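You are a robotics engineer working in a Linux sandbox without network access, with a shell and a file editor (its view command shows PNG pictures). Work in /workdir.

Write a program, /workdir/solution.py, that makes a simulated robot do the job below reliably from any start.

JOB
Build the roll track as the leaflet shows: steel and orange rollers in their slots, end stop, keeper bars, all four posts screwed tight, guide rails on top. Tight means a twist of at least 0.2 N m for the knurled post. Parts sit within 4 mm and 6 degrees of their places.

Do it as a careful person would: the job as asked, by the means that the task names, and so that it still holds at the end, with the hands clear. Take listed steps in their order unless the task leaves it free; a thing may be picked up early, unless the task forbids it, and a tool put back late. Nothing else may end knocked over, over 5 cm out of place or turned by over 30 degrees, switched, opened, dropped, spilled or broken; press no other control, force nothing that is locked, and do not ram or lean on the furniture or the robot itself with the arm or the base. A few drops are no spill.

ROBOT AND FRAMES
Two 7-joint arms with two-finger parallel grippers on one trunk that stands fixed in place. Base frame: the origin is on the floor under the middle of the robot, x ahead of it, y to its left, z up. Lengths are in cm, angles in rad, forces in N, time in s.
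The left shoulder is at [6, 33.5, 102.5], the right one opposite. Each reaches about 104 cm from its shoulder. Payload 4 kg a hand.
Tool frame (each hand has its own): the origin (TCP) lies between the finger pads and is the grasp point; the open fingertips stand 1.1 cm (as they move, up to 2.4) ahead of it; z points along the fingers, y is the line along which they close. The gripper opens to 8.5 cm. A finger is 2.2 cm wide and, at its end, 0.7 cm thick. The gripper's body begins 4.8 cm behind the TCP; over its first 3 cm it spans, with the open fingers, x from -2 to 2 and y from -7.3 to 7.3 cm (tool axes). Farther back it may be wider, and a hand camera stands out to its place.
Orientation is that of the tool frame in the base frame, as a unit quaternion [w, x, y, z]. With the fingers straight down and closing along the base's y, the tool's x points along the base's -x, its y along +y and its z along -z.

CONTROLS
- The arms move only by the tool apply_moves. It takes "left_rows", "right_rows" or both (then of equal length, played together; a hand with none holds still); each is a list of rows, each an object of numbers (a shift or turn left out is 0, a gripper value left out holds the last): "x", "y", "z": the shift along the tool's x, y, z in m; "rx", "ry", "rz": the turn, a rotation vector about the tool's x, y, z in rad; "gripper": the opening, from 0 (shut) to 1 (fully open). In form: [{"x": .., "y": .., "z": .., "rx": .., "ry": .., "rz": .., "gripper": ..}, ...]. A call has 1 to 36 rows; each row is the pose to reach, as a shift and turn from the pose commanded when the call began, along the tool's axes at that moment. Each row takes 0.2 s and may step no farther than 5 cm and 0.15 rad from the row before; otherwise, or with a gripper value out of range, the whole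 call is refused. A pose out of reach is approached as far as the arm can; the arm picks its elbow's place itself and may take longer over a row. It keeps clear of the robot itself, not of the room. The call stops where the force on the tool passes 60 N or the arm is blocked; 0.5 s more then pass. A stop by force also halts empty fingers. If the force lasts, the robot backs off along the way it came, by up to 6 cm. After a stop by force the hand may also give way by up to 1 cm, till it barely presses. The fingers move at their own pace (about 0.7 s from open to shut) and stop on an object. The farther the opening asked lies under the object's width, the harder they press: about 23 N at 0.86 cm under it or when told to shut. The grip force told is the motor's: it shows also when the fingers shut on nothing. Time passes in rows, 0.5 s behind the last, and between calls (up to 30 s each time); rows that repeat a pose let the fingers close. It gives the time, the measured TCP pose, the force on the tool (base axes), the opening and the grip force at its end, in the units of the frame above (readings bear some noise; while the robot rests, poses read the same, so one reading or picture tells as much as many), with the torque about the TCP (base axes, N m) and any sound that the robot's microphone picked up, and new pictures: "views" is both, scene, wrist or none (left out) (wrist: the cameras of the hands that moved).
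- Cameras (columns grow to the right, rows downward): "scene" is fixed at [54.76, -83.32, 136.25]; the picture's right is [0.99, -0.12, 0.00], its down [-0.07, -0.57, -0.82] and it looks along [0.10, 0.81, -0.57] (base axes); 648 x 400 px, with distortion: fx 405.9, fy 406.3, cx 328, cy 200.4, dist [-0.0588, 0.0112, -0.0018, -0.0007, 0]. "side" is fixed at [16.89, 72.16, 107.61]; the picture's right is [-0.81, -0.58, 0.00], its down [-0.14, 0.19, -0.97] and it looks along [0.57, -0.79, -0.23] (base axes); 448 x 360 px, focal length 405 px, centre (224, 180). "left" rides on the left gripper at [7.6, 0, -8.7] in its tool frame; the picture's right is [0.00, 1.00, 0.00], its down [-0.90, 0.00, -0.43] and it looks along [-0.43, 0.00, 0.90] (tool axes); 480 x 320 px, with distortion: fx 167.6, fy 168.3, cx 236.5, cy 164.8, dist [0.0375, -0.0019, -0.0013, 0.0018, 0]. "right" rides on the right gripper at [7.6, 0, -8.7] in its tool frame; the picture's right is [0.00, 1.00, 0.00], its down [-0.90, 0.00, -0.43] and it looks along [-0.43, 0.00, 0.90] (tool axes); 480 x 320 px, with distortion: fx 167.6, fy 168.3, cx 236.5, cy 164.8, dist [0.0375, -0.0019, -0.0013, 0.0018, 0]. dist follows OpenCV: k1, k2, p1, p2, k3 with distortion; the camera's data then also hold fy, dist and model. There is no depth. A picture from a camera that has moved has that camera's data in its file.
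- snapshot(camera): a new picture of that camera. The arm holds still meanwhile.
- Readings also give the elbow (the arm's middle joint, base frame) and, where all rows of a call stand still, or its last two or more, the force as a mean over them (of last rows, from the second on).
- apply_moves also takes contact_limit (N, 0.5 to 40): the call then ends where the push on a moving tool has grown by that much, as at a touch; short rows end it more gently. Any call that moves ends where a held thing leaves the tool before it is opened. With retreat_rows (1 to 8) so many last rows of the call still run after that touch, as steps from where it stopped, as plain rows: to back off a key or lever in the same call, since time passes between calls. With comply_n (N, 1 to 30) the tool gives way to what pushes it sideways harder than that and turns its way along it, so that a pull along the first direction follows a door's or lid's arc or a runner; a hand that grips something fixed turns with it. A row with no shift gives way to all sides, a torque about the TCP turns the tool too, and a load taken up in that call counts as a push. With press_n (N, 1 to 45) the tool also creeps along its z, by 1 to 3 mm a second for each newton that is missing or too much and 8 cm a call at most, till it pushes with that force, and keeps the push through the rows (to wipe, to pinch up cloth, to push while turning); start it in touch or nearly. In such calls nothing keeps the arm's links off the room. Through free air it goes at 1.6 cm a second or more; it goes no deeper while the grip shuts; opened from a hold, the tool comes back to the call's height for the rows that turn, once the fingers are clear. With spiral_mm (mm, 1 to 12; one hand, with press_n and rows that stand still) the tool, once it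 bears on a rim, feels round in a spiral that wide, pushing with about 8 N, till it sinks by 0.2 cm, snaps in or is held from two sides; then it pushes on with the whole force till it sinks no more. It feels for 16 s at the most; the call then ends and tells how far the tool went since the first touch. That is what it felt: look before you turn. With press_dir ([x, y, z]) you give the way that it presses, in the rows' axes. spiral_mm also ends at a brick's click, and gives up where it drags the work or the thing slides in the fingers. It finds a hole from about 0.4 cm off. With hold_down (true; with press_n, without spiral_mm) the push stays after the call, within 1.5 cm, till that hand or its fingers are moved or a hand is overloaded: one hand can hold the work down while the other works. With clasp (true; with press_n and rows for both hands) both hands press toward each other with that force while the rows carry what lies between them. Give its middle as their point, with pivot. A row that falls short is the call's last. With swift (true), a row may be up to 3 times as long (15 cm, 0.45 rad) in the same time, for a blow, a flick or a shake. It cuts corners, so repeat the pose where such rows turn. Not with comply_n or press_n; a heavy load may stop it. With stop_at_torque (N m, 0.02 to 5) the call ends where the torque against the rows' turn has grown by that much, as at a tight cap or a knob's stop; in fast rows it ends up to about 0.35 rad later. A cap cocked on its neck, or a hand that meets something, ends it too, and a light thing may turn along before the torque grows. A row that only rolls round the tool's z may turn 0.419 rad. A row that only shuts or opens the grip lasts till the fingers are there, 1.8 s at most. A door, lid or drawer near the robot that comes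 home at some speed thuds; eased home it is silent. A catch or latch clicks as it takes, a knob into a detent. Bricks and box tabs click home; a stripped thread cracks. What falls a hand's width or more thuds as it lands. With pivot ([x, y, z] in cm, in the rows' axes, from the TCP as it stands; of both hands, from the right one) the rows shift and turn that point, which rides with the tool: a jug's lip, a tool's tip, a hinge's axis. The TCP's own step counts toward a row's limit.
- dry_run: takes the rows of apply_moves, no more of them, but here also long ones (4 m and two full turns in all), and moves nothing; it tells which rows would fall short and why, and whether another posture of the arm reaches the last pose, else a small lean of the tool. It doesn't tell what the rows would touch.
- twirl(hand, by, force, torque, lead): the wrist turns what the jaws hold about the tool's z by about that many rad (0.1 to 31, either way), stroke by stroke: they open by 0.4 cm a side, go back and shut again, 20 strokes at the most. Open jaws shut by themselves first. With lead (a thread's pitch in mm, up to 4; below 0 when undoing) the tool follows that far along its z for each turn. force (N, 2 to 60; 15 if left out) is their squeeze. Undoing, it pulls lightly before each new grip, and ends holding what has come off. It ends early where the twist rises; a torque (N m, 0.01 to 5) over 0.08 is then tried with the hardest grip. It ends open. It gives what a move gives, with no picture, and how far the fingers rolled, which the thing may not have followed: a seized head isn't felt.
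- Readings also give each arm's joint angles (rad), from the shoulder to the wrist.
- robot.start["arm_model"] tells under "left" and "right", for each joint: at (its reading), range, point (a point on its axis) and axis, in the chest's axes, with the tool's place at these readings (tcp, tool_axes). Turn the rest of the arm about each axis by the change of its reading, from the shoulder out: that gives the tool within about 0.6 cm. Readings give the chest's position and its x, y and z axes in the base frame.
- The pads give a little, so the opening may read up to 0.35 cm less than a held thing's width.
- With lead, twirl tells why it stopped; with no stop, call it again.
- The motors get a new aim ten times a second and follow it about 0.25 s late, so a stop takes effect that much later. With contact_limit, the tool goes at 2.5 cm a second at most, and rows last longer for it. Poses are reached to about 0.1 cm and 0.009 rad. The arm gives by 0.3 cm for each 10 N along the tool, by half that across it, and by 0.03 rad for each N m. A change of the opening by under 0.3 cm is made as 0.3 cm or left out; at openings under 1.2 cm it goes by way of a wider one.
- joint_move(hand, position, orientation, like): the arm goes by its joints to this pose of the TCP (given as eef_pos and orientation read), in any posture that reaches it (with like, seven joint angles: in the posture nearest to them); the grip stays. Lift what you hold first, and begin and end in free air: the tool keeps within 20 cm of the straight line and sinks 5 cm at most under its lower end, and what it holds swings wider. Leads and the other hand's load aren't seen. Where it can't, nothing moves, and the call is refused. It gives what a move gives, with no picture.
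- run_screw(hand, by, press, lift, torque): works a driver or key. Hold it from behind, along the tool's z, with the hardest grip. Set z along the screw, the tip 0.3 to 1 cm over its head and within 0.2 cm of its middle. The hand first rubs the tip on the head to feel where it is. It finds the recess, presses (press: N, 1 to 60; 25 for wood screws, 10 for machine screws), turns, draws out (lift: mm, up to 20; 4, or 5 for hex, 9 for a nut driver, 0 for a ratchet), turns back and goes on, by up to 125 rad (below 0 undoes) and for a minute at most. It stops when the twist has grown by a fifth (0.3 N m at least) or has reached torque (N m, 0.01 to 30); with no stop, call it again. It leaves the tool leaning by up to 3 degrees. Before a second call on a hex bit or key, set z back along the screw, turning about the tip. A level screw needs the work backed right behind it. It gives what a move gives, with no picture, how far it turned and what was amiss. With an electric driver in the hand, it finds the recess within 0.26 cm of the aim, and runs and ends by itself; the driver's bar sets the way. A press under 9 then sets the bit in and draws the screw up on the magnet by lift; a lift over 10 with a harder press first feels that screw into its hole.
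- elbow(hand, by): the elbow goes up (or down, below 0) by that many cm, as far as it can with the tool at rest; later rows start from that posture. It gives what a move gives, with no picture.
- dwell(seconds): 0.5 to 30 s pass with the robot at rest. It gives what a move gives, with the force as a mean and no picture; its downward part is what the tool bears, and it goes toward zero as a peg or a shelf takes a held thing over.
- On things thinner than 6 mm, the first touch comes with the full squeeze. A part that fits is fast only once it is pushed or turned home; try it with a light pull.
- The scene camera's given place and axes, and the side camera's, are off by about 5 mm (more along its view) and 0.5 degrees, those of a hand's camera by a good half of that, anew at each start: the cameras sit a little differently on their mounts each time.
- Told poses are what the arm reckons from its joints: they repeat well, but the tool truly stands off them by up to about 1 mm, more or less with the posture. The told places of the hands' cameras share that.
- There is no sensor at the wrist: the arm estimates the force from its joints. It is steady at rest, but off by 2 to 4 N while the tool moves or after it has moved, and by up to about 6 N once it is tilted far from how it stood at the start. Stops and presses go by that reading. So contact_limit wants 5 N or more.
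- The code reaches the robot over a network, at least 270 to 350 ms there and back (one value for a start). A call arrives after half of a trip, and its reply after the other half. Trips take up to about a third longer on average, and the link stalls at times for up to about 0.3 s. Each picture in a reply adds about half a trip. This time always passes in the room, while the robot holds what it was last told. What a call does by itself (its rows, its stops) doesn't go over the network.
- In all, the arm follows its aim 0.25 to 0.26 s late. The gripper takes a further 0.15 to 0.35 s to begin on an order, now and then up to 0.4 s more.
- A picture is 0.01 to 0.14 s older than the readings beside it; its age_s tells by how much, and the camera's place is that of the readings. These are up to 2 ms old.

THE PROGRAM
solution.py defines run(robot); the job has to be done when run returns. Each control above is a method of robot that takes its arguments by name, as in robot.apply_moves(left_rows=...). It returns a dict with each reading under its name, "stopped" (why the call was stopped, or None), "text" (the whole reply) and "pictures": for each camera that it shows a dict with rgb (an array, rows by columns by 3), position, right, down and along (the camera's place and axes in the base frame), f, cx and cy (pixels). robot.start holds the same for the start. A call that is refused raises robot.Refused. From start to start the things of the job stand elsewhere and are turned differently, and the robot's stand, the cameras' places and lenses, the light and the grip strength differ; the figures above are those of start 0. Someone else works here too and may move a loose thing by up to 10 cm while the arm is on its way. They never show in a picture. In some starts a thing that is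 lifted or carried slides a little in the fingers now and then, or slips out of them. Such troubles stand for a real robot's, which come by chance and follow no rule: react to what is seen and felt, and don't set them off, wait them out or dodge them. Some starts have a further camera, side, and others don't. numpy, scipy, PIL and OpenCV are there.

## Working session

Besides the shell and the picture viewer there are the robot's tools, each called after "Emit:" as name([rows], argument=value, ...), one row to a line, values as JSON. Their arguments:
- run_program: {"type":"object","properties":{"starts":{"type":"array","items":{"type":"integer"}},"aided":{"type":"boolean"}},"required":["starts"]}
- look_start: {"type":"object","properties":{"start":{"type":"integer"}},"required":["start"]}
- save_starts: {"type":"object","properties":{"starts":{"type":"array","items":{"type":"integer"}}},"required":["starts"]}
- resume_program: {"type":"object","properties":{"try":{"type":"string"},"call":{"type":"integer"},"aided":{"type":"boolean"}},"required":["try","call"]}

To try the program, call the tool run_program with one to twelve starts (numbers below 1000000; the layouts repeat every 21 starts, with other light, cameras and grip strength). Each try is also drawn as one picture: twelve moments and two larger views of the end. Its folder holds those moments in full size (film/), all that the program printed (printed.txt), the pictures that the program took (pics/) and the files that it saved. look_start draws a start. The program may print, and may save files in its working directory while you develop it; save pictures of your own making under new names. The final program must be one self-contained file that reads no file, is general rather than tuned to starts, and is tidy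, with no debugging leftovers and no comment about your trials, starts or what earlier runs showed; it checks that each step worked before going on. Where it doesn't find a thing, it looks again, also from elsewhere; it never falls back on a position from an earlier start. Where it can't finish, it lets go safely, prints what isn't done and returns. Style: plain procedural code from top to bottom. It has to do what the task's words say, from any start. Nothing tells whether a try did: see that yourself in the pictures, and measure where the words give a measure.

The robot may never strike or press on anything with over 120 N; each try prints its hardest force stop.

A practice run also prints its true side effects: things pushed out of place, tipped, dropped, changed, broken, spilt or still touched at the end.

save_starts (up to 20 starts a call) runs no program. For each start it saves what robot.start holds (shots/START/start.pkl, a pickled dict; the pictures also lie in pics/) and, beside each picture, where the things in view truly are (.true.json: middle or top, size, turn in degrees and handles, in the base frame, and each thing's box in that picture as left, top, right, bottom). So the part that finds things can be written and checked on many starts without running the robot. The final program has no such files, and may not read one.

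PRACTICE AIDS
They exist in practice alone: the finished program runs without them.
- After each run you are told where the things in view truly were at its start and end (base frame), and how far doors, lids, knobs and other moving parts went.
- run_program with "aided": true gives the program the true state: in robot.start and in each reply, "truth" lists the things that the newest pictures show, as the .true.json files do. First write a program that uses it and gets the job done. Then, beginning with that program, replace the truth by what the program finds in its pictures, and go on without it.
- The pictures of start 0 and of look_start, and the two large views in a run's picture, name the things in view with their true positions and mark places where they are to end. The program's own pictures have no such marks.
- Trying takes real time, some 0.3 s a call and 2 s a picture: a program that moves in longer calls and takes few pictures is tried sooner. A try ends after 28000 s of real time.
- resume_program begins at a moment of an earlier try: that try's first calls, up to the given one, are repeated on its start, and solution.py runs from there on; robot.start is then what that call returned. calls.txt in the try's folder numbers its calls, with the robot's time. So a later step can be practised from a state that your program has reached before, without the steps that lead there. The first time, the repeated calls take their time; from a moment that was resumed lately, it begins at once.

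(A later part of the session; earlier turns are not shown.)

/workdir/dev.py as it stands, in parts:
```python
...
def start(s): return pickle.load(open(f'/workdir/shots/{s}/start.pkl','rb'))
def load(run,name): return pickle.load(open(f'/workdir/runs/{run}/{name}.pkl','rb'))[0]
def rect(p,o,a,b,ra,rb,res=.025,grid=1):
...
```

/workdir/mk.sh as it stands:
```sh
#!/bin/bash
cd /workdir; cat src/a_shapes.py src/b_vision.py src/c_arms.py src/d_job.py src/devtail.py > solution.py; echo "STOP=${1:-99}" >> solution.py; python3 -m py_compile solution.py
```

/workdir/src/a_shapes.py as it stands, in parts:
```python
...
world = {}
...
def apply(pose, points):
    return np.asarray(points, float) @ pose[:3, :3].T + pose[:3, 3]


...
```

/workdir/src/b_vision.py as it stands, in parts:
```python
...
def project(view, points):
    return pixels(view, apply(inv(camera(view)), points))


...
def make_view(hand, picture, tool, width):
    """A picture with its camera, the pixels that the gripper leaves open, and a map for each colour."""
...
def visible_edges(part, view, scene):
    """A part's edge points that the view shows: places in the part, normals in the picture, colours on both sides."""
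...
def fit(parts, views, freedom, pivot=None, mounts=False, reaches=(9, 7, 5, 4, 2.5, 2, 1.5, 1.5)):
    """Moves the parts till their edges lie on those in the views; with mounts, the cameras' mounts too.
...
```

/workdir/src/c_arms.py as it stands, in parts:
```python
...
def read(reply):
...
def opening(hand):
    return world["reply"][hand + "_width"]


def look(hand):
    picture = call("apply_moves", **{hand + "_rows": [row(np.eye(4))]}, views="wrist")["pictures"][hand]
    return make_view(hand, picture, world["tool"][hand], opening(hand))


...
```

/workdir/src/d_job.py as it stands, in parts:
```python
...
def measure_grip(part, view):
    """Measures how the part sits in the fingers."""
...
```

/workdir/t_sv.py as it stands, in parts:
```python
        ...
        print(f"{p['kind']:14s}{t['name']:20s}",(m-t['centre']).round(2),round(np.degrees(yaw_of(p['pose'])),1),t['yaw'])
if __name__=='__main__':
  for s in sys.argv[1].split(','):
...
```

```bash
cd /workdir; grep -v "^ #" runs/009_start0/log.txt | cut -c1-220; sed -n '/step 6/,$p' runs/009_start0/log.txt | grep "^ #" | cut -c1-200; grep -v "^ #" runs/009_start8/log.txt | sed -n '/mounts/,$p' | cut -c1-220
```

```text
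== step 0 survey after call 0
find frame [0.8, 0.44] [75.54  1.45 74.  ]
find keeper bar [0.96, 0.8] [61.39 17.07 74.  ]
find keeper bar [0.8, 0.71] [ 60.15 -13.82  74.  ]
find guide rail [0.95, 0.87] [55.75 15.13 74.  ]
find guide rail [0.87, 0.8] [ 55.74 -12.12  74.  ]
find orange roller [0.85, 0.78] [75.49 29.6  76.42]
find orange roller [0.78, 0.78, 0.78, 0.13] [76.59 36.49 76.38]
find end stop [0.21, 0.56, 0.48, 0.93] [ 75.85 -41.98  74.01]
find steel roller [0.84, 0.85] [ 72.6  -23.54  76.36]
find steel roller [0.84, 0.7] [ 74.18 -30.37  76.41]
find steel roller [0.7, 0.3, 0.1, 0.29] [74.36 22.7  76.36]
find post [0.89, 0.75] [60.11 33.13 74.  ]
find post [0.75, 0.94] [65.56 38.85 74.  ]
find post [0.75, 0.76, 0.38, 0.25] [ 64.51 -39.88  74.  ]
find post [0.75, 0.38, 0.25] [ 62.54 -31.72  74.  ]
mounts [('left', array([-0.02,  0.11, -0.36]), array([ 0.0012, -0.0027, -0.0008])), ('right', array([0.35, 0.17, 0.17]), array([-0.0017, -0.0035, -0.0039]))] 15
== step 1 plan after call 13
edge 51.25
queue ['guide rail', 'keeper bar', 'guide rail', 'keeper bar']
== step 2 park0 after call 13
plan guide rail right 0.6 3.2 [ 55.97 -12.85  76.82] 88
track guide rail 0.95 [0.09 0.04 0.  ] -0.02
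plan guide rail right 0.53 3.2 [ 56.05 -12.81  76.82] 88
grip guide rail 0.93 [-0.03  0.11  0.01] [ 0.    0.34 -0.01]
== step 3 park1 after call 25
plan keeper bar right 0.81 3.2 [ 60.31 -14.5   76.77] 92
track keeper bar 0.96 [0.07 0.02 0.  ] 0.01
plan keeper bar right 0.74 3.2 [ 60.38 -14.48  76.77] 92
grip keeper bar 0.85 [-0.11  0.   -0.07] [ 0.01  0.8  -0.01]
== step 4 park2 after call 37
plan guide rail left 2.05 3.2 [55.61 15.59 76.82] -87
track guide rail 0.95 [ 0.05 -0.06  0.  ] -0.05
plan guide rail left 2.01 3.2 [55.66 15.52 76.82] -87
grip guide rail 0.93 [-0.24  0.17  0.06] [ 0.04 -0.54 -0.18]
== step 5 park3 after call 50
plan keeper bar left 3.23 3.2 [61.3  17.52 76.77] -83
track keeper bar 0.95 [ 0.06 -0.07  0.  ] -0.07
plan keeper bar left 3.17 3.2 [61.36 17.45 76.77] -83
grip keeper bar 0.87 [-0.24  0.2  -0.01] [-0.   -0.1  -0.12]
== step 6 draw after call 62
plan frame left 16.82 3.2 [68.49  1.7  77.75] -97
track frame 0.85 [ 0.08 -0.03 -0.01] -0.04
plan frame left 16.83 3.2 [68.57  1.68 77.74] -97
track frame 0.86 [-0.05  0.07 -0.01] -0.2
== step 7 roller0 after call 72
plan steel roller left 0.99 5.2 [73.8  22.81 77.84] -9
track steel roller 0.73 [ 0.05 -0.1   0.03] -0.29
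plan steel roller left 1.0 5.2 [73.84 22.72 77.88] -9
grip steel roller 0.63 [-0.07  0.07 -0.1 ] [-0.01 -0.42  0.07]
grip steel roller 0.88 [-0.   -0.   -0.09] [-0.05 -0.19  0.18]
frame 0.59 [-0.11 -0.02 -0.01] 0.18
lined [-0.021  0.03  -0.009] [ 0.0032  0.0031 -0.0066]
lowered 0.08 None [0.8, -1.0, 1.1]
track steel roller 0.87 [ 0.08 -0.02 -0.06] 0.46
== step 8 roller1 after call 89
 #63 160s apply_moves  l n18 [68.5, 1.63, 85.12] F[0.3, -0.2, -0.3] w3.25 
 #64 161s apply_moves {'views': 'wrist'} l n1 [68.53, 1.71, 85.12] F[0.5, -0.5, 0.3] w3.25 
 #65 163s apply_moves  l n2 [68.51, 1.66, 85.11] F[0.6, 0.1, -0.5] w3.25 
 #66 167s apply_moves {'contact_limit': 8} l n15 [68.66, 1.77, 77.74] F[-0.6, -0.9, 0.3] w3.25 
 #67 168s apply_moves  l n1 [68.57, 1.73, 77.74] F[-1.6, -1.3, 0.7] w1.60 
 #68 173s apply_moves  l n19 [55.05, 0.96, 77.97] F[11.0, 3.0, 1.8] w1.60 
 #69 174s apply_moves  l n2 [55.06, 0.96, 77.97] F[-2.5, 0.2, 0.9] w1.60 
 #70 176s apply_moves  l n1 [55.13, 0.93, 77.93] F[-0.7, -0.4, -0.2] w4.00 
 #71 178s apply_moves  l n5 [55.11, 0.91, 85.28] F[-0.9, -1.4, -0.9] w3.95 
 #72 178s apply_moves {'views': 'wrist'} l n1 [55.1, 0.91, 85.21] F[-0.7, -1.4, -1.2] w3.95 
 #73 183s apply_moves  l n15 [73.81, 22.81, 85.34] F[0.4, -1.3, 0.2] w5.15 
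 #74 184s apply_moves {'views': 'wrist'} l n1 [73.8, 22.81, 85.35] F[0.2, -1.5, 0.3] w5.15 
 #75 185s apply_moves  l n2 [73.8, 22.82, 85.34] F[-0.2, -1.1, -0.3] w5.20 
 #76 189s apply_moves {'contact_limit': 8} l n15 [73.88, 22.7, 77.81] F[-0.2, 0.1, 1.1] w5.15 
 #77 191s apply_moves  l n1 [73.89, 22.79, 77.87] F[0.1, 2.5, 1.4] w3.55 
 #78 193s apply_moves  l n6 [73.86, 22.67, 85.66] F[0.8, -1.7, -2.4] w3.55 
 #79 195s apply_moves  l n6 [61.47, 13.8, 85.63] F[1.0, -0.8, -2.6] w3.55 
 #80 196s apply_moves {'views': 'wrist'} l n1 [61.51, 13.77, 85.63] F[1.6, -0.8, -2.7] w3.55 
 #81 198s apply_moves  l n4 [61.49, 13.94, 82.1] F[0.7, -0.5, 0.2] w3.55 
 #82 199s apply_moves {'views': 'wrist'} l n1 [61.51, 13.92, 82.15] F[0.5, -0.5, 0.0] w3.55 
 #83 201s apply_moves  l n2 [61.35, 13.89, 81.63] F[1.1, -0.2, -0.9] w3.55 
 #84 202s apply_moves  l n2 [61.41, 13.91, 81.63] F[0.2, -1.2, -1.6] w3.55 
 #85 203s apply_moves  l n2 [61.39, 13.81, 81.63] F[1.5, 0.1, -1.4] w3.55 
 #86 206s apply_moves {'contact_limit': 6} l n10 [61.43, 13.88, 79.51] F[0.8, -1.0, 1.1] w3.55 
 #87 207s apply_moves  l n1 [61.39, 13.9, 79.35] F[0.2, -0.5, 0.2] w4.28 
 #88 209s apply_moves  l n4 [61.4, 13.85, 85.36] F[0.5, -1.9, -1.2] w4.28 
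 #89 210s apply_moves {'views': 'wrist'} l n1 [61.39, 13.85, 85.35] F[0.4, -2.0, -1.2] w4.28 
mounts [('left', array([ 0.36,  0.01, -0.17]), array([-0.0018,  0.0044, -0.0084])), ('right', array([-0.01,  0.2 ,  0.18]), array([-0.0015, -0.0001, -0.0054]))] 15
== step 1 plan after call 13
edge 51.0
queue ['guide rail', 'keeper bar', 'guide rail', 'keeper bar']
== step 2 park0 after call 13
plan guide rail right 1.68 3.2 [ 54.16 -14.68  76.82] 92
track guide rail 0.96 [ 0.14 -0.01  0.  ] -0.02
plan guide rail right 1.54 3.2 [ 54.3  -14.7   76.82] 92
grip guide rail 0.93 [-0.08  0.07  0.09] [ 0.09 -1.06 -0.43]
== step 3 park1 after call 25
plan keeper bar right 1.26 3.2 [ 59.64 -16.43  76.77] 90
track keeper bar 0.95 [ 0.09 -0.09  0.  ] 0.03
plan keeper bar right 1.2 3.2 [ 59.73 -16.52  76.77] 90
grip keeper bar 0.93 [ 0.1   0.01 -0.05] [ 0.05  0.22 -0.33]
== step 4 park2 after call 37
plan guide rail left 2.77 3.2 [53.87 15.43 76.82] -91
track guide rail 0.95 [-0.01  0.07  0.  ] -0.08
plan guide rail left 2.78 3.2 [53.86 15.5  76.82] -91
   TEXT stopped in row 18 (left hand): the force on the tool changed by as much as was asked; the commanded pose now lies on the row's line, as far along as the tool got
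plan guide rail left 2.78 3.2 [53.86 15.5  76.82] -91
track guide rail 0.19 [ 1.79 -0.11  0.  ] -6.88
find guide rail [0.94, 0.76] [55.62  5.64 74.  ]
plan guide rail left 1.5 3.2 [55.62  6.05 76.82] -90
plan guide rail left 1.5 3.2 [55.62  6.05 76.82] -90
track guide rail 0.95 [-0.04 -0.08  0.  ] -0.18
plan guide rail left 1.53 3.2 [55.59  5.97 76.82] -91
grip guide rail 0.93 [-0.03 -0.14 -0.01] [ 0.04  0.18 -0.34]
== step 5 park3 after call 57
plan keeper bar left 1.14 3.2 [60.44 16.26 76.77] -87
track keeper bar 0.95 [-0.02  0.1   0.  ] -0.08
plan keeper bar left 1.17 3.2 [60.42 16.35 76.77] -87
grip keeper bar 0.92 [ 0.06 -0.17  0.01] [-0.   -0.08 -0.03]
== step 6 draw after call 69
plan frame left 16.95 3.2 [66.09  1.42 77.74] -95
track frame 0.85 [-0.1   0.08 -0.01] -0.06
plan frame left 17.01 3.2 [65.98  1.51 77.74] -95
track frame 0.89 [-0.03  0.08 -0.01] -0.12
== step 7 roller0 after call 79
plan steel roller left 1.19 5.2 [72.86 24.99 77.85] -19
track steel roller 0.63 [ 0.01 -0.03  0.05] -0.01
plan steel roller left 1.24 5.2 [72.87 24.96 77.9 ] -19
grip steel roller 0.76 [ 0.04 -0.13 -0.02] [ 0.02 -0.3  -0.17]
grip steel roller 0.78 [-0.   -0.   -0.07] [-0.01  0.1   0.06]
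frame 0.6 [ 0.05 -0.04 -0.02] 0.08
lined [-0.076 -0.072  0.   ] [-0.0005  0.0019 -0.0032]
lowered 0.02 None [-1.0, -0.7, 3.4]
track steel roller 0.86 [ 0.02  0.02 -0.02] 0.08
== step 8 roller1 after call 96
```

```bash
cd /workdir; cat > ov.py <<'EOF'
import pickle,sys,glob
exec(''.join(open('/workdir/src/'+f).read() for f in('a_shapes.py','b_vision.py','c_arms.py','d_job.py')))
np.set_printoptions(suppress=True,linewidth=200)
def note(*a): print(*a)
def loadv(run,n,after=False):
    run=glob.glob('/workdir/runs/'+run+'*')[0]
    ws=sorted(glob.glob(run+'/w*.pkl'));f=run+'/w%04d.pkl'%n
    world.clear();world.update(pickle.load(open(f,'rb')));r=read(pickle.load(open(run+'/r%04d.pkl'%n,'rb')))
    h=list(r['pictures'])[0];return make_view(h,r['pictures'][h],world['tool'][h],opening(h))
def draw(v,parts=None,k=2,crop=None):
    im=cv2.resize(v['image'],None,fx=k,fy=k,interpolation=cv2.INTER_CUBIC)[:,:,::-1].clip(0,255)
    im=(255*(im/255)**.8).astype('u1').copy()
    for p in (world['parts'] if parts is None else parts):
        l=visible_edges(p,v,world['parts'])[0]
        if len(l):
          for q in project(v,apply(p['pose'],l)):
            x,y=int(round((q[0]+.5)*k-.5)),int(round((q[1]+.5)*k-.5));im[y:y+1+(k>2),x:x+1+(k>2)]=(0,0,255)
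    return im
def refit(v):
    for p in world['parts']:
        if 'hand' in p: measure_grip(p,v)
    if 'frame' in world: fit([world['frame']],[v],(0.3, 0.3, 0.05, 1e-4, 1e-4, 0.02))
if __name__=='__main__':
    ims=[]
    for a in sys.argv[2:]:
        v=loadv(sys.argv[1],int(a.rstrip('rn')))
        if a.endswith('r'): refit(v)
        im=draw(v,[] if a.endswith('n') else None)[:560];cv2.putText(im,a,(5,20),0,.7,(255,255,0),2);ims.append(im)
    if len(ims)%2: ims.append(0*ims[0])
    cv2.imwrite('/workdir/pics/a.png',np.vstack([np.hstack(ims[i:i+2]) for i in range(0,len(ims),2)]))
EOF
cat > res.sh <<'EOF'
#!/bin/bash
# res.sh run step stop
cd /workdir; cp runs/$1*/cp$(printf %02d $2).pkl resume.pkl; python3 -c "import pickle;print('call',pickle.load(open('resume.pkl','rb'))[0])"; ./mk.sh $3
EOF
chmod +x res.sh; grep views runs/009_start0/log.txt | cut -d' ' -f2 | tr '\n' ' '; python3 ov.py 009_start0 33r 64r 82r 89r; ./res.sh 009_start0 8 16
```

```text
#3 #4 #6 #7 #9 #10 #12 #13 #15 #21 #27 #33 #40 #46 #52 #58 #64 #72 #74 #80 #82 #89 grip keeper bar 0.85 [-0.11  0.   -0.07] [ 0.01  0.8  -0.01]
grip steel roller 0.88 [-0.   -0.   -0.09] [-0.05 -0.19  0.18]
call 89
```

View /workdir/pics/a.png

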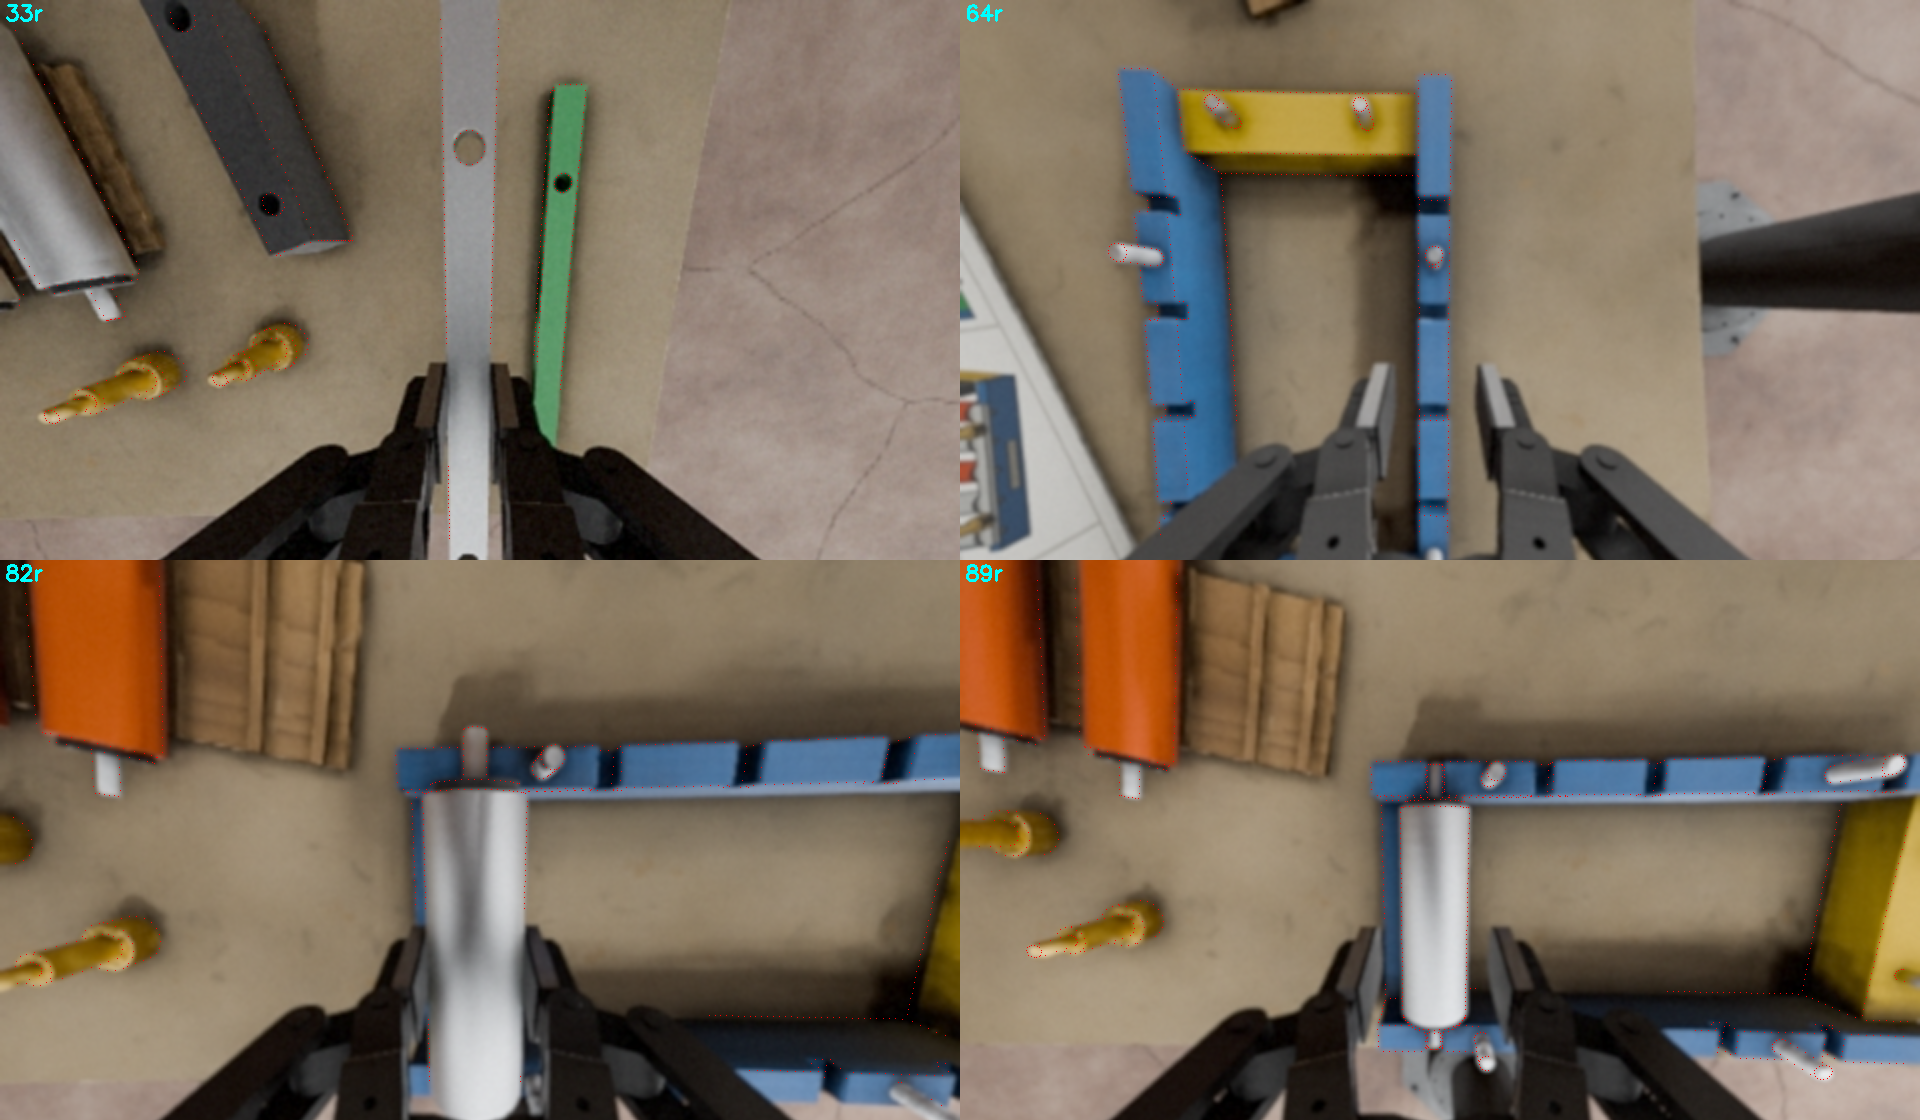

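Emit:
resume_program(try="runs/009_start0", call=89)

```text
start 0: the program ran to its end; ended at 599 s after 147 calls; force stops 0; side effects: none; picture: runs/010_start0/film.png
truly, at the start (base frame, cm): track frame middle [75.7, 1.3, 77.3], turned -97.0 degrees; steel roller middle [74.5, 22.7, 76.4], turned -99.0 degrees; steel roller middle [74.3, -30.3, 76.4], turned -77.0 degrees; rubber brake roller middle [76.7, 36.5, 76.4], turned -99.0 degrees; steel roller middle [72.7, -23.5, 76.4], turned -77.0 degrees; rubber brake roller middle [75.6, 29.6, 76.4], turned -99.0 degrees; end stop middle [76.0, -41.9, 76.5], turned -71.0 degrees; keeper bar middle [61.4, 17.1, 74.4], turned -82.0 degrees; guide rail middle [55.7, 15.2, 74.6], turned -87.0 degrees; keeper bar middle [60.4, -14.1, 74.4], turned -88.0 degrees; guide rail middle [56.1, -12.4, 74.6], turned -92.0 degrees; knurled post middle [65.6, 38.8, 77.0], turned -103.0 degrees; knurled post middle [64.6, -39.9, 77.0], turned -75.0 degrees; knurled post middle [60.2, 33.2, 77.0], turned -106.0 degrees; knurled post middle [62.7, -31.7, 77.0], turned -68.0 degrees; short roller rack middle [73.5, -26.8, 74.5], turned -77.0 degrees
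truly, at the end (base frame, cm): track frame middle [62.1, 1.6, 77.3], turned -89.0 degrees; steel roller middle [62.0, 13.8, 78.0], turned -89.0 degrees; steel roller middle [62.3, -2.4, 78.0], turned -89.0 degrees; rubber brake roller middle [62.3, -7.8, 78.0], turned -89.0 degrees; steel roller middle [62.1, 8.4, 78.0], turned -89.0 degrees; rubber brake roller middle [62.0, 3.0, 78.0], turned -89.0 degrees; end stop middle [62.4, -12.3, 79.5], turned -89.0 degrees; keeper bar middle [69.2, 3.2, 78.9], turned -89.0 degrees; guide rail middle [66.1, 61.1, 74.6], turned 0.0 degrees; keeper bar middle [55.0, 2.9, 79.8], turned -89.0 degrees; guide rail middle [66.1, -57.0, 74.6], turned 180.0 degrees; knurled post middle [65.6, 38.8, 77.0], turned -103.0 degrees; knurled post middle [64.6, -39.9, 77.0], turned -75.0 degrees; knurled post middle [69.1, 11.2, 82.5], turned -105.0 degrees; knurled post middle [62.7, -31.7, 77.0], turned -68.0 degrees; long roller rack middle [75.6, 29.4, 74.5], turned -100.0 degrees
```

```bash
cd /workdir; sed -n '1,/step 12/p' runs/010_start0/log.txt | grep -v "^ #\|^plan" | cut -c1-220; sed -n '/step 12/,$p' runs/010_start0/log.txt | grep -v "^plan" | cut -c1-420
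```

```text
== step 8 roller1 after call 89
track steel roller 0.86 [-0.03  0.06 -0.01] 0.0
grip steel roller 0.75 [-0.04  0.03 -0.12] [ 0.01 -0.21 -0.05]
grip steel roller 0.89 [ 0.   -0.04 -0.03] [-0.02 -0.27  0.04]
frame 0.65 [-0.1   0.04  0.  ] -0.08
lined [ 0.046  0.002 -0.031] [0.0019 0.0003 0.0035]
lowered -0.0 None [0.1, -0.2, 3.4]
track steel roller 0.88 [ 0.04  0.01 -0.11] -0.01
== step 9 roller3 after call 107
track steel roller 0.87 [-0.01  0.1  -0.05] 0.02
grip steel roller 0.78 [-0.03  0.03 -0.12] [-0.06  0.13  0.24]
grip steel roller 0.88 [-0.03  0.01 -0.05] [ 0.02 -0.22 -0.1 ]
frame 0.8 [ 0.    0.01 -0.03] -0.02
lined [ 0.031 -0.087  0.01 ] [0.0019 0.0013 0.0023]
lowered -0.01 None [-0.9, 1.3, 0.2]
track steel roller 0.89 [ 0.13 -0.01 -0.11] 0.09
== step 10 roller2 after call 124
track orange roller 0.83 [-0.01 -0.19 -0.02] -0.1
grip orange roller 0.91 [-0.04  0.14 -0.09] [ 0.03 -0.47 -0.09]
grip orange roller 0.86 [-0.   -0.03 -0.12] [-0.05 -0.28  0.1 ]
frame 0.72 [ 0.11 -0.07 -0.02] 0.03
lined [-0.001  0.057  0.078] [-0.0015 -0.0011 -0.0064]
lowered 0.13 None [0.7, -0.6, 2.9]
track orange roller 0.7 [0.08 0.02 0.06] 0.06
== step 11 roller4 after call 142
track orange roller 0.84 [ 0.01 -0.3   0.02] -0.16
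grip orange roller 0.88 [-0.09  0.14  0.01] [-0.12  0.04  0.61]
grip orange roller 0.82 [-0.01 -0.04 -0.1 ] [ 0.   -0.18 -0.08]
frame 0.89 [ 0.05  0.04 -0.01] -0.04
lined [ 0.023 -0.015  0.052] [-0.0036 -0.0006 -0.0002]
lowered 0.02 None [-0.9, -1.1, 1.3]
track orange roller 0.61 [ 0.09 -0.06  0.03] -0.33
== step 12 stop after call 159
== step 12 stop after call 159
 #160 353s apply_moves  l n18 [47.69, 42.07, 98.84] F[-0.1, -1.9, -0.5] w4.28 
 #161 356s apply_moves  r n11 [75.31, -42.29, 85.26] F[-2.0, 0.0, 0.4] w3.80 
 #162 357s apply_moves {'views': 'wrist'} r n1 [75.3, -42.3, 85.3] F[-2.1, 0.2, 0.2] w3.80 
track end stop 0.91 [-0.06  0.12  0.  ] -0.05
 #163 358s apply_moves  r n2 [75.23, -42.16, 85.3] F[-1.0, 0.2, -0.2] w3.80 
 #164 362s apply_moves {'contact_limit': 8} r n12 [75.22, -42.08, 79.25] F[-1.1, 0.2, 2.0] w3.80 
 #165 363s apply_moves  r n1 [75.23, -42.09, 79.28] F[-0.6, 0.0, 1.6] w2.20 
 #166 365s apply_moves  r n6 [75.21, -42.11, 87.74] F[-1.4, 0.1, -2.0] w2.20 
 #167 368s apply_moves  r n11 [61.6, -12.33, 87.66] F[-0.5, -0.1, -0.1] w2.20 
 #168 369s apply_moves {'views': 'wrist'} r n1 [61.61, -12.31, 87.64] F[-0.4, -0.8, -0.4] w2.20 
grip end stop 0.8 [-0.03  0.05 -0.06] [ 0.05 -0.19 -0.01]
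 #169 371s apply_moves  r n3 [61.7, -12.31, 85.13] F[-0.7, 0.4, 0.2] w2.20 
 #170 372s apply_moves {'views': 'wrist'} r n1 [61.7, -12.32, 85.11] F[-0.8, 0.5, 0.3] w2.20 
grip end stop 0.78 [ 0.05 -0.01 -0.01] [ 0.02  0.09 -0.09]
frame 0.91 [-0.11  0.06  0.01] 0.06
 #171 374s apply_moves  r n2 [61.58, -12.29, 84.79] F[-0.3, 0.3, 0.0] w2.20 
 #172 375s apply_moves  r n2 [61.6, -12.19, 84.7] F[-0.8, -0.1, -0.2] w2.20 
 #173 376s apply_moves  r n2 [61.61, -12.2, 84.74] F[-0.9, -0.4, -1.4] w2.20 
lined [-0.014  0.049 -0.035] [-0.0021 -0.0026  0.0056]
 #174 379s apply_moves {'contact_limit': 6} r n11 [61.6, -12.25, 82.31] F[-1.1, 0.1, 2.1] w2.20 
lowered 0.08 None [-1.1, 0.1, 2.1]
 #175 380s apply_moves  r n1 [61.58, -12.24, 82.18] F[-0.4, 0.5, 1.6] w2.95 
 #176 382s apply_moves  r n4 [61.53, -12.23, 86.8] F[-1.2, 1.6, 0.1] w2.95 
 #177 383s apply_moves {'views': 'wrist'} r n1 [61.53, -12.24, 86.76] F[-1.2, 1.5, 0.3] w2.95 
track end stop 0.75 [ 0.   -0.03 -0.  ] -0.27
== step 13 keeper after call 177
 #178 386s apply_moves  r n12 [48.03, -42.28, 98.99] F[-2.1, 1.4, 0.9] w2.92 
 #179 389s apply_moves  l n9 [65.65, 55.06, 86.73] F[0.2, -1.9, -0.4] w3.20 
 #180 390s apply_moves {'views': 'wrist'} l n1 [65.61, 55.05, 86.75] F[1.1, -1.7, 0.4] w3.20 
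track keeper bar 0.95 [-0.04 -0.02  0.  ] 0.48
 #181 392s apply_moves  l n2 [65.49, 54.91, 86.75] F[1.9, -1.0, -1.0] w3.20 
 #182 396s apply_moves {'contact_limit': 8} l n20 [65.56, 55.0, 76.82] F[0.3, -0.8, 0.4] w3.20 
 #183 398s apply_moves  l n1 [65.56, 54.99, 76.83] F[0.6, -1.2, 0.9] w1.60 
 #184 400s apply_moves  l n7 [65.6, 54.93, 86.76] F[0.4, -0.5, -1.2] w1.60 
 #185 405s apply_moves  l n18 [69.13, 3.56, 86.66] F[0.1, -0.3, -0.2] w1.60 
 #186 406s apply_moves {'views': 'wrist'} l n1 [69.14, 3.55, 86.72] F[0.0, -0.3, 0.0] w1.60 
grip keeper bar 0.84 [ 0.25  0.02 -0.08] [ 0.    1.16 -0.01]
 #187 408s apply_moves  l n3 [69.08, 3.75, 84.26] F[0.3, -1.9, -0.7] w1.60 
 #188 409s apply_moves {'views': 'wrist'} l n1 [69.06, 3.7, 84.26] F[0.0, -1.8, -0.5] w1.60 
grip keeper bar 0.81 [-0.2   0.02 -0.06] [-0.01  0.53  0.03]
frame 0.62 [ 0.15 -0.06  0.02] -0.06
 #189 410s apply_moves  l n2 [69.22, 3.41, 83.79] F[0.1, -1.0, -0.1] w1.60 
 #190 411s apply_moves  l n2 [69.22, 3.44, 83.9] F[-0.7, -1.0, -0.6] w1.60 
 #191 413s apply_moves  l n2 [69.33, 3.41, 83.82] F[-0.2, -0.9, 0.4] w1.60 
lined [ 0.014 -0.036  0.063] [-0.0024  0.0019  0.004 ]
 #192 414s apply_moves {'contact_limit': 6} l n6 [69.33, 3.44, 83.44] F[0.3, -2.1, 1.3] w1.60 stopped in row 5 (left hand): the force on the tool changed by as much as was asked; the commanded pose now lies on the row's line, as far along as the tool got
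   TEXT stopped in row 5 (left hand): the force on the tool changed by as much as was asked; the commanded pose now lies on the row's line, as far along as the tool got
lowered 2.2 stopped in row 5 (left hand): the force on the tool changed by as much as was asked; the commanded pose now lies on the row's line, as far along as the tool got [0.3, -2.1, 1.3]
 #193 421s apply_moves {'press_n': 8, 'spiral_mm': 3} l n3 [69.36, 3.87, 81.82] F[-0.2, -1.5, 2.2] w1.60 stopped in row 3 (left hand): it sank and bears again, or is held from two sides; the commanded pose is now the measured one
   TEXT the left tool went since the first touch: [-0.03, 0.47, -1.62] | stopped in row 3 (left hand): it sank and bears again, or is held from two sides; the commanded pose is now the measured one
spiral 0.6
 #194 422s apply_moves  l n1 [69.41, 3.9, 81.84] F[1.2, -1.4, 0.1] w2.33 
 #195 424s apply_moves  l n4 [69.37, 3.81, 86.74] F[-0.2, -1.1, -0.7] w2.35 
 #196 425s apply_moves {'views': 'wrist'} l n1 [69.37, 3.81, 86.73] F[-0.4, -0.5, -0.6] w2.35 
track keeper bar 0.91 [0.05 0.07 0.  ] -0.06
== step 14 keeper after call 196
 #197 429s apply_moves  l n16 [47.78, 42.14, 99.07] F[0.7, -1.6, -1.2] w2.33 
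 #198 432s apply_moves  r n9 [65.6, -52.01, 86.73] F[-2.3, 1.0, 0.3] w3.25 
 #199 433s apply_moves {'views': 'wrist'} r n1 [65.58, -51.95, 86.79] F[-2.3, 0.8, 0.0] w3.25 
track keeper bar 0.95 [0.07 0.04 0.  ] -0.03
 #200 434s apply_moves  r n2 [65.67, -51.97, 86.77] F[-1.9, 0.6, -0.3] w3.25 
 #201 439s apply_moves {'contact_limit': 8} r n21 [65.66, -52.05, 76.8] F[-1.1, 1.1, 2.5] w3.25 
 #202 441s apply_moves  r n1 [65.67, -52.06, 76.81] F[-1.4, 1.0, 2.3] w1.60 
 #203 443s apply_moves  r n7 [65.67, -52.07, 86.78] F[-1.1, -0.2, -1.7] w1.60 
 #204 448s apply_moves  r n19 [55.06, 2.49, 86.75] F[-0.3, -1.4, -1.4] w1.60 
 #205 449s apply_moves {'views': 'wrist'} r n1 [55.07, 2.48, 86.72] F[-0.1, -1.4, -1.4] w1.60 
grip keeper bar 0.89 [ 0.08  0.2  -0.04] [-0.07  0.22  0.3 ]
 #206 450s apply_moves  r n3 [54.94, 2.36, 84.29] F[-0.9, -0.8, 0.2] w1.60 
 #207 451s apply_moves {'views': 'wrist'} r n1 [54.94, 2.37, 84.32] F[-1.1, -0.7, 0.4] w1.60 
grip keeper bar 0.92 [-0.03  0.01 -0.05] [-0.03  0.48  0.13]
frame 0.59 [0.06 0.07 0.01] -0.01
 #208 453s apply_moves  r n2 [54.94, 2.54, 83.89] F[-1.4, -1.6, 1.1] w1.60 
 #209 454s apply_moves  r n2 [54.96, 2.55, 83.88] F[-1.1, -1.2, 0.5] w1.60 
 #210 455s apply_moves  r n2 [54.93, 2.46, 83.87] F[-0.9, -0.6, -0.4] w1.60 
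lined [-0.038  0.014  0.003] [-0.0002  0.006  -0.0021]
 #211 457s apply_moves {'contact_limit': 6} r n6 [54.95, 2.43, 82.41] F[-0.6, 0.3, 0.7] w1.60 
lowered 1.14 None [-0.6, 0.3, 0.7]
 #212 459s apply_moves  r n1 [54.96, 2.44, 82.45] F[-0.7, 0.4, 1.8] w2.35 
 #213 460s apply_moves  r n3 [55.0, 2.45, 86.8] F[-1.1, 0.1, -0.8] w2.35 
 #214 461s apply_moves {'views': 'wrist'} r n1 [55.0, 2.43, 86.73] F[-1.1, 0.2, -0.5] w2.35 
track keeper bar 0.79 [-0.2   0.26  0.  ] -0.09
== step 15 post after call 214
 #215 466s apply_moves  r n16 [48.04, -42.16, 98.96] F[-0.7, 2.8, 1.1] w2.33 
 #216 468s apply_moves  l n7 [60.13, 33.18, 86.73] F[-0.4, -1.0, 0.2] w4.25 
 #217 469s apply_moves {'views': 'wrist'} l n1 [60.11, 33.25, 86.75] F[-0.5, -1.3, 0.5] w4.25 
track post 0.74 [-0.03 -0.09 -0.  ] 0.35
 #218 471s apply_moves  l n2 [60.11, 33.14, 86.73] F[0.4, -1.2, -0.1] w4.25 
 #219 476s apply_moves {'contact_limit': 8} l n20 [60.06, 33.1, 76.96] F[0.9, -0.9, 0.9] w4.25 
 #220 478s apply_moves  l n1 [60.11, 33.13, 77.0] F[-0.2, -0.7, 0.4] w2.55 
 #221 480s apply_moves  l n7 [60.1, 33.05, 86.87] F[1.0, -1.8, -1.4] w2.55 
 #222 482s apply_moves  l n8 [69.04, 11.21, 86.72] F[0.7, -1.1, -1.7] w2.55 
 #223 483s apply_moves {'views': 'wrist'} l n1 [69.05, 11.25, 86.77] F[0.1, -1.1, -1.8] w2.55 
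grip post 0.71 [-0.12  0.11  0.08] [-0.08 -1.79 -0.  ]
 #224 485s apply_moves  l n3 [69.28, 11.34, 84.66] F[0.3, -0.7, -1.3] w2.55 
 #225 486s apply_moves {'views': 'wrist'} l n1 [69.3, 11.34, 84.69] F[0.7, -0.8, -1.6] w2.55 
grip post 0.78 [-0.12 -0.    0.06] [ 0.05 -1.58 -0.01]
frame 0.16 [-0.45 -0.03  0.  ] 0.33
 #226 488s apply_moves  l n2 [68.8, 11.27, 84.26] F[0.9, -1.0, -0.2] w2.55 
 #227 489s apply_moves  l n2 [68.77, 11.3, 84.23] F[0.4, -0.8, -0.6] w2.55 
 #228 490s apply_moves  l n2 [68.79, 11.41, 84.38] F[0.5, -2.1, 0.0] w2.55 
lined [-0.003 -0.018 -0.075] [-0.0005  0.0032  0.0032]
 #229 491s apply_moves {'views': 'wrist'} l n1 [68.8, 11.4, 84.37] F[0.7, -2.3, -0.2] w2.55 
grip post 0.82 [-0.05 -0.03  0.06] [ 0.42 -1.37  0.03]
frame 0.14 [-0.02 -0.02 -0.  ] -0.03
 #230 492s apply_moves  l n2 [68.72, 11.27, 84.41] F[0.6, -1.0, -1.7] w2.55 
 #231 494s apply_moves  l n2 [68.7, 11.36, 84.35] F[0.2, -0.5, -1.7] w2.55 
 #232 495s apply_moves  l n2 [68.81, 11.3, 84.37] F[0.3, -0.5, -2.0] w2.55 
lined [ 0.065  0.006 -0.011] [-0.005   0.0021  0.0025]
 #233 501s apply_moves {'press_n': 8, 'spiral_mm': 3} l n3 [68.97, 11.49, 82.85] F[0.9, -1.4, -0.7] w2.55 stopped in row 3 (left hand): it sank and bears again, or is held from two sides; the commanded pose is now the measured one
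   TEXT the left tool went since the first touch: [0.1, 0.29, -0.76] | stopped in row 3 (left hand): it sank and bears again, or is held from two sides; the commanded pose is now the measured one
spiral 0.18
 #234 533s twirl {'by': 6.3, 'lead': 1.25, 'torque': 0.35} l n0 [68.97, 11.47, 82.8] F[0.8, -1.3, -0.7] w3.92 
   TEXT fingers rolled: 6.301 | strokes: 4
twirl 0.13
 #235 566s twirl {'by': 6.3, 'lead': 1.25, 'torque': 0.35} l n0 [68.99, 11.45, 82.75] F[0.4, -0.8, 0.2] w3.92 
   TEXT fingers rolled: 6.301 | strokes: 4
twirl 0.08
 #236 599s twirl {'by': 6.3, 'lead': 1.25, 'torque': 0.35} l n0 [69.0, 11.52, 82.7] F[0.8, -0.5, 1.2] w3.92 
   TEXT fingers rolled: 6.301 | strokes: 4
twirl 0.03
== step 16 post after call 236
```

```bash
cd /workdir; python3 ov.py 010_start0 188r 196n 207r 214n 225n 229r; ls runs/010_start0/film
```

```text
grip keeper bar 0.81 [-0.2   0.02 -0.06] [-0.01  0.53  0.03]
grip keeper bar 0.92 [-0.03  0.01 -0.05] [-0.03  0.48  0.13]
grip post 0.82 [-0.05 -0.03  0.06] [ 0.42 -1.37  0.03]
00_0s.png
01_23s.png
02_65s.png
03_94s.png
04_119s.png
05_152s.png
06_206s.png
07_256s.png
08_318s.png
09_397s.png
10_494s.png
11_599s.png
```

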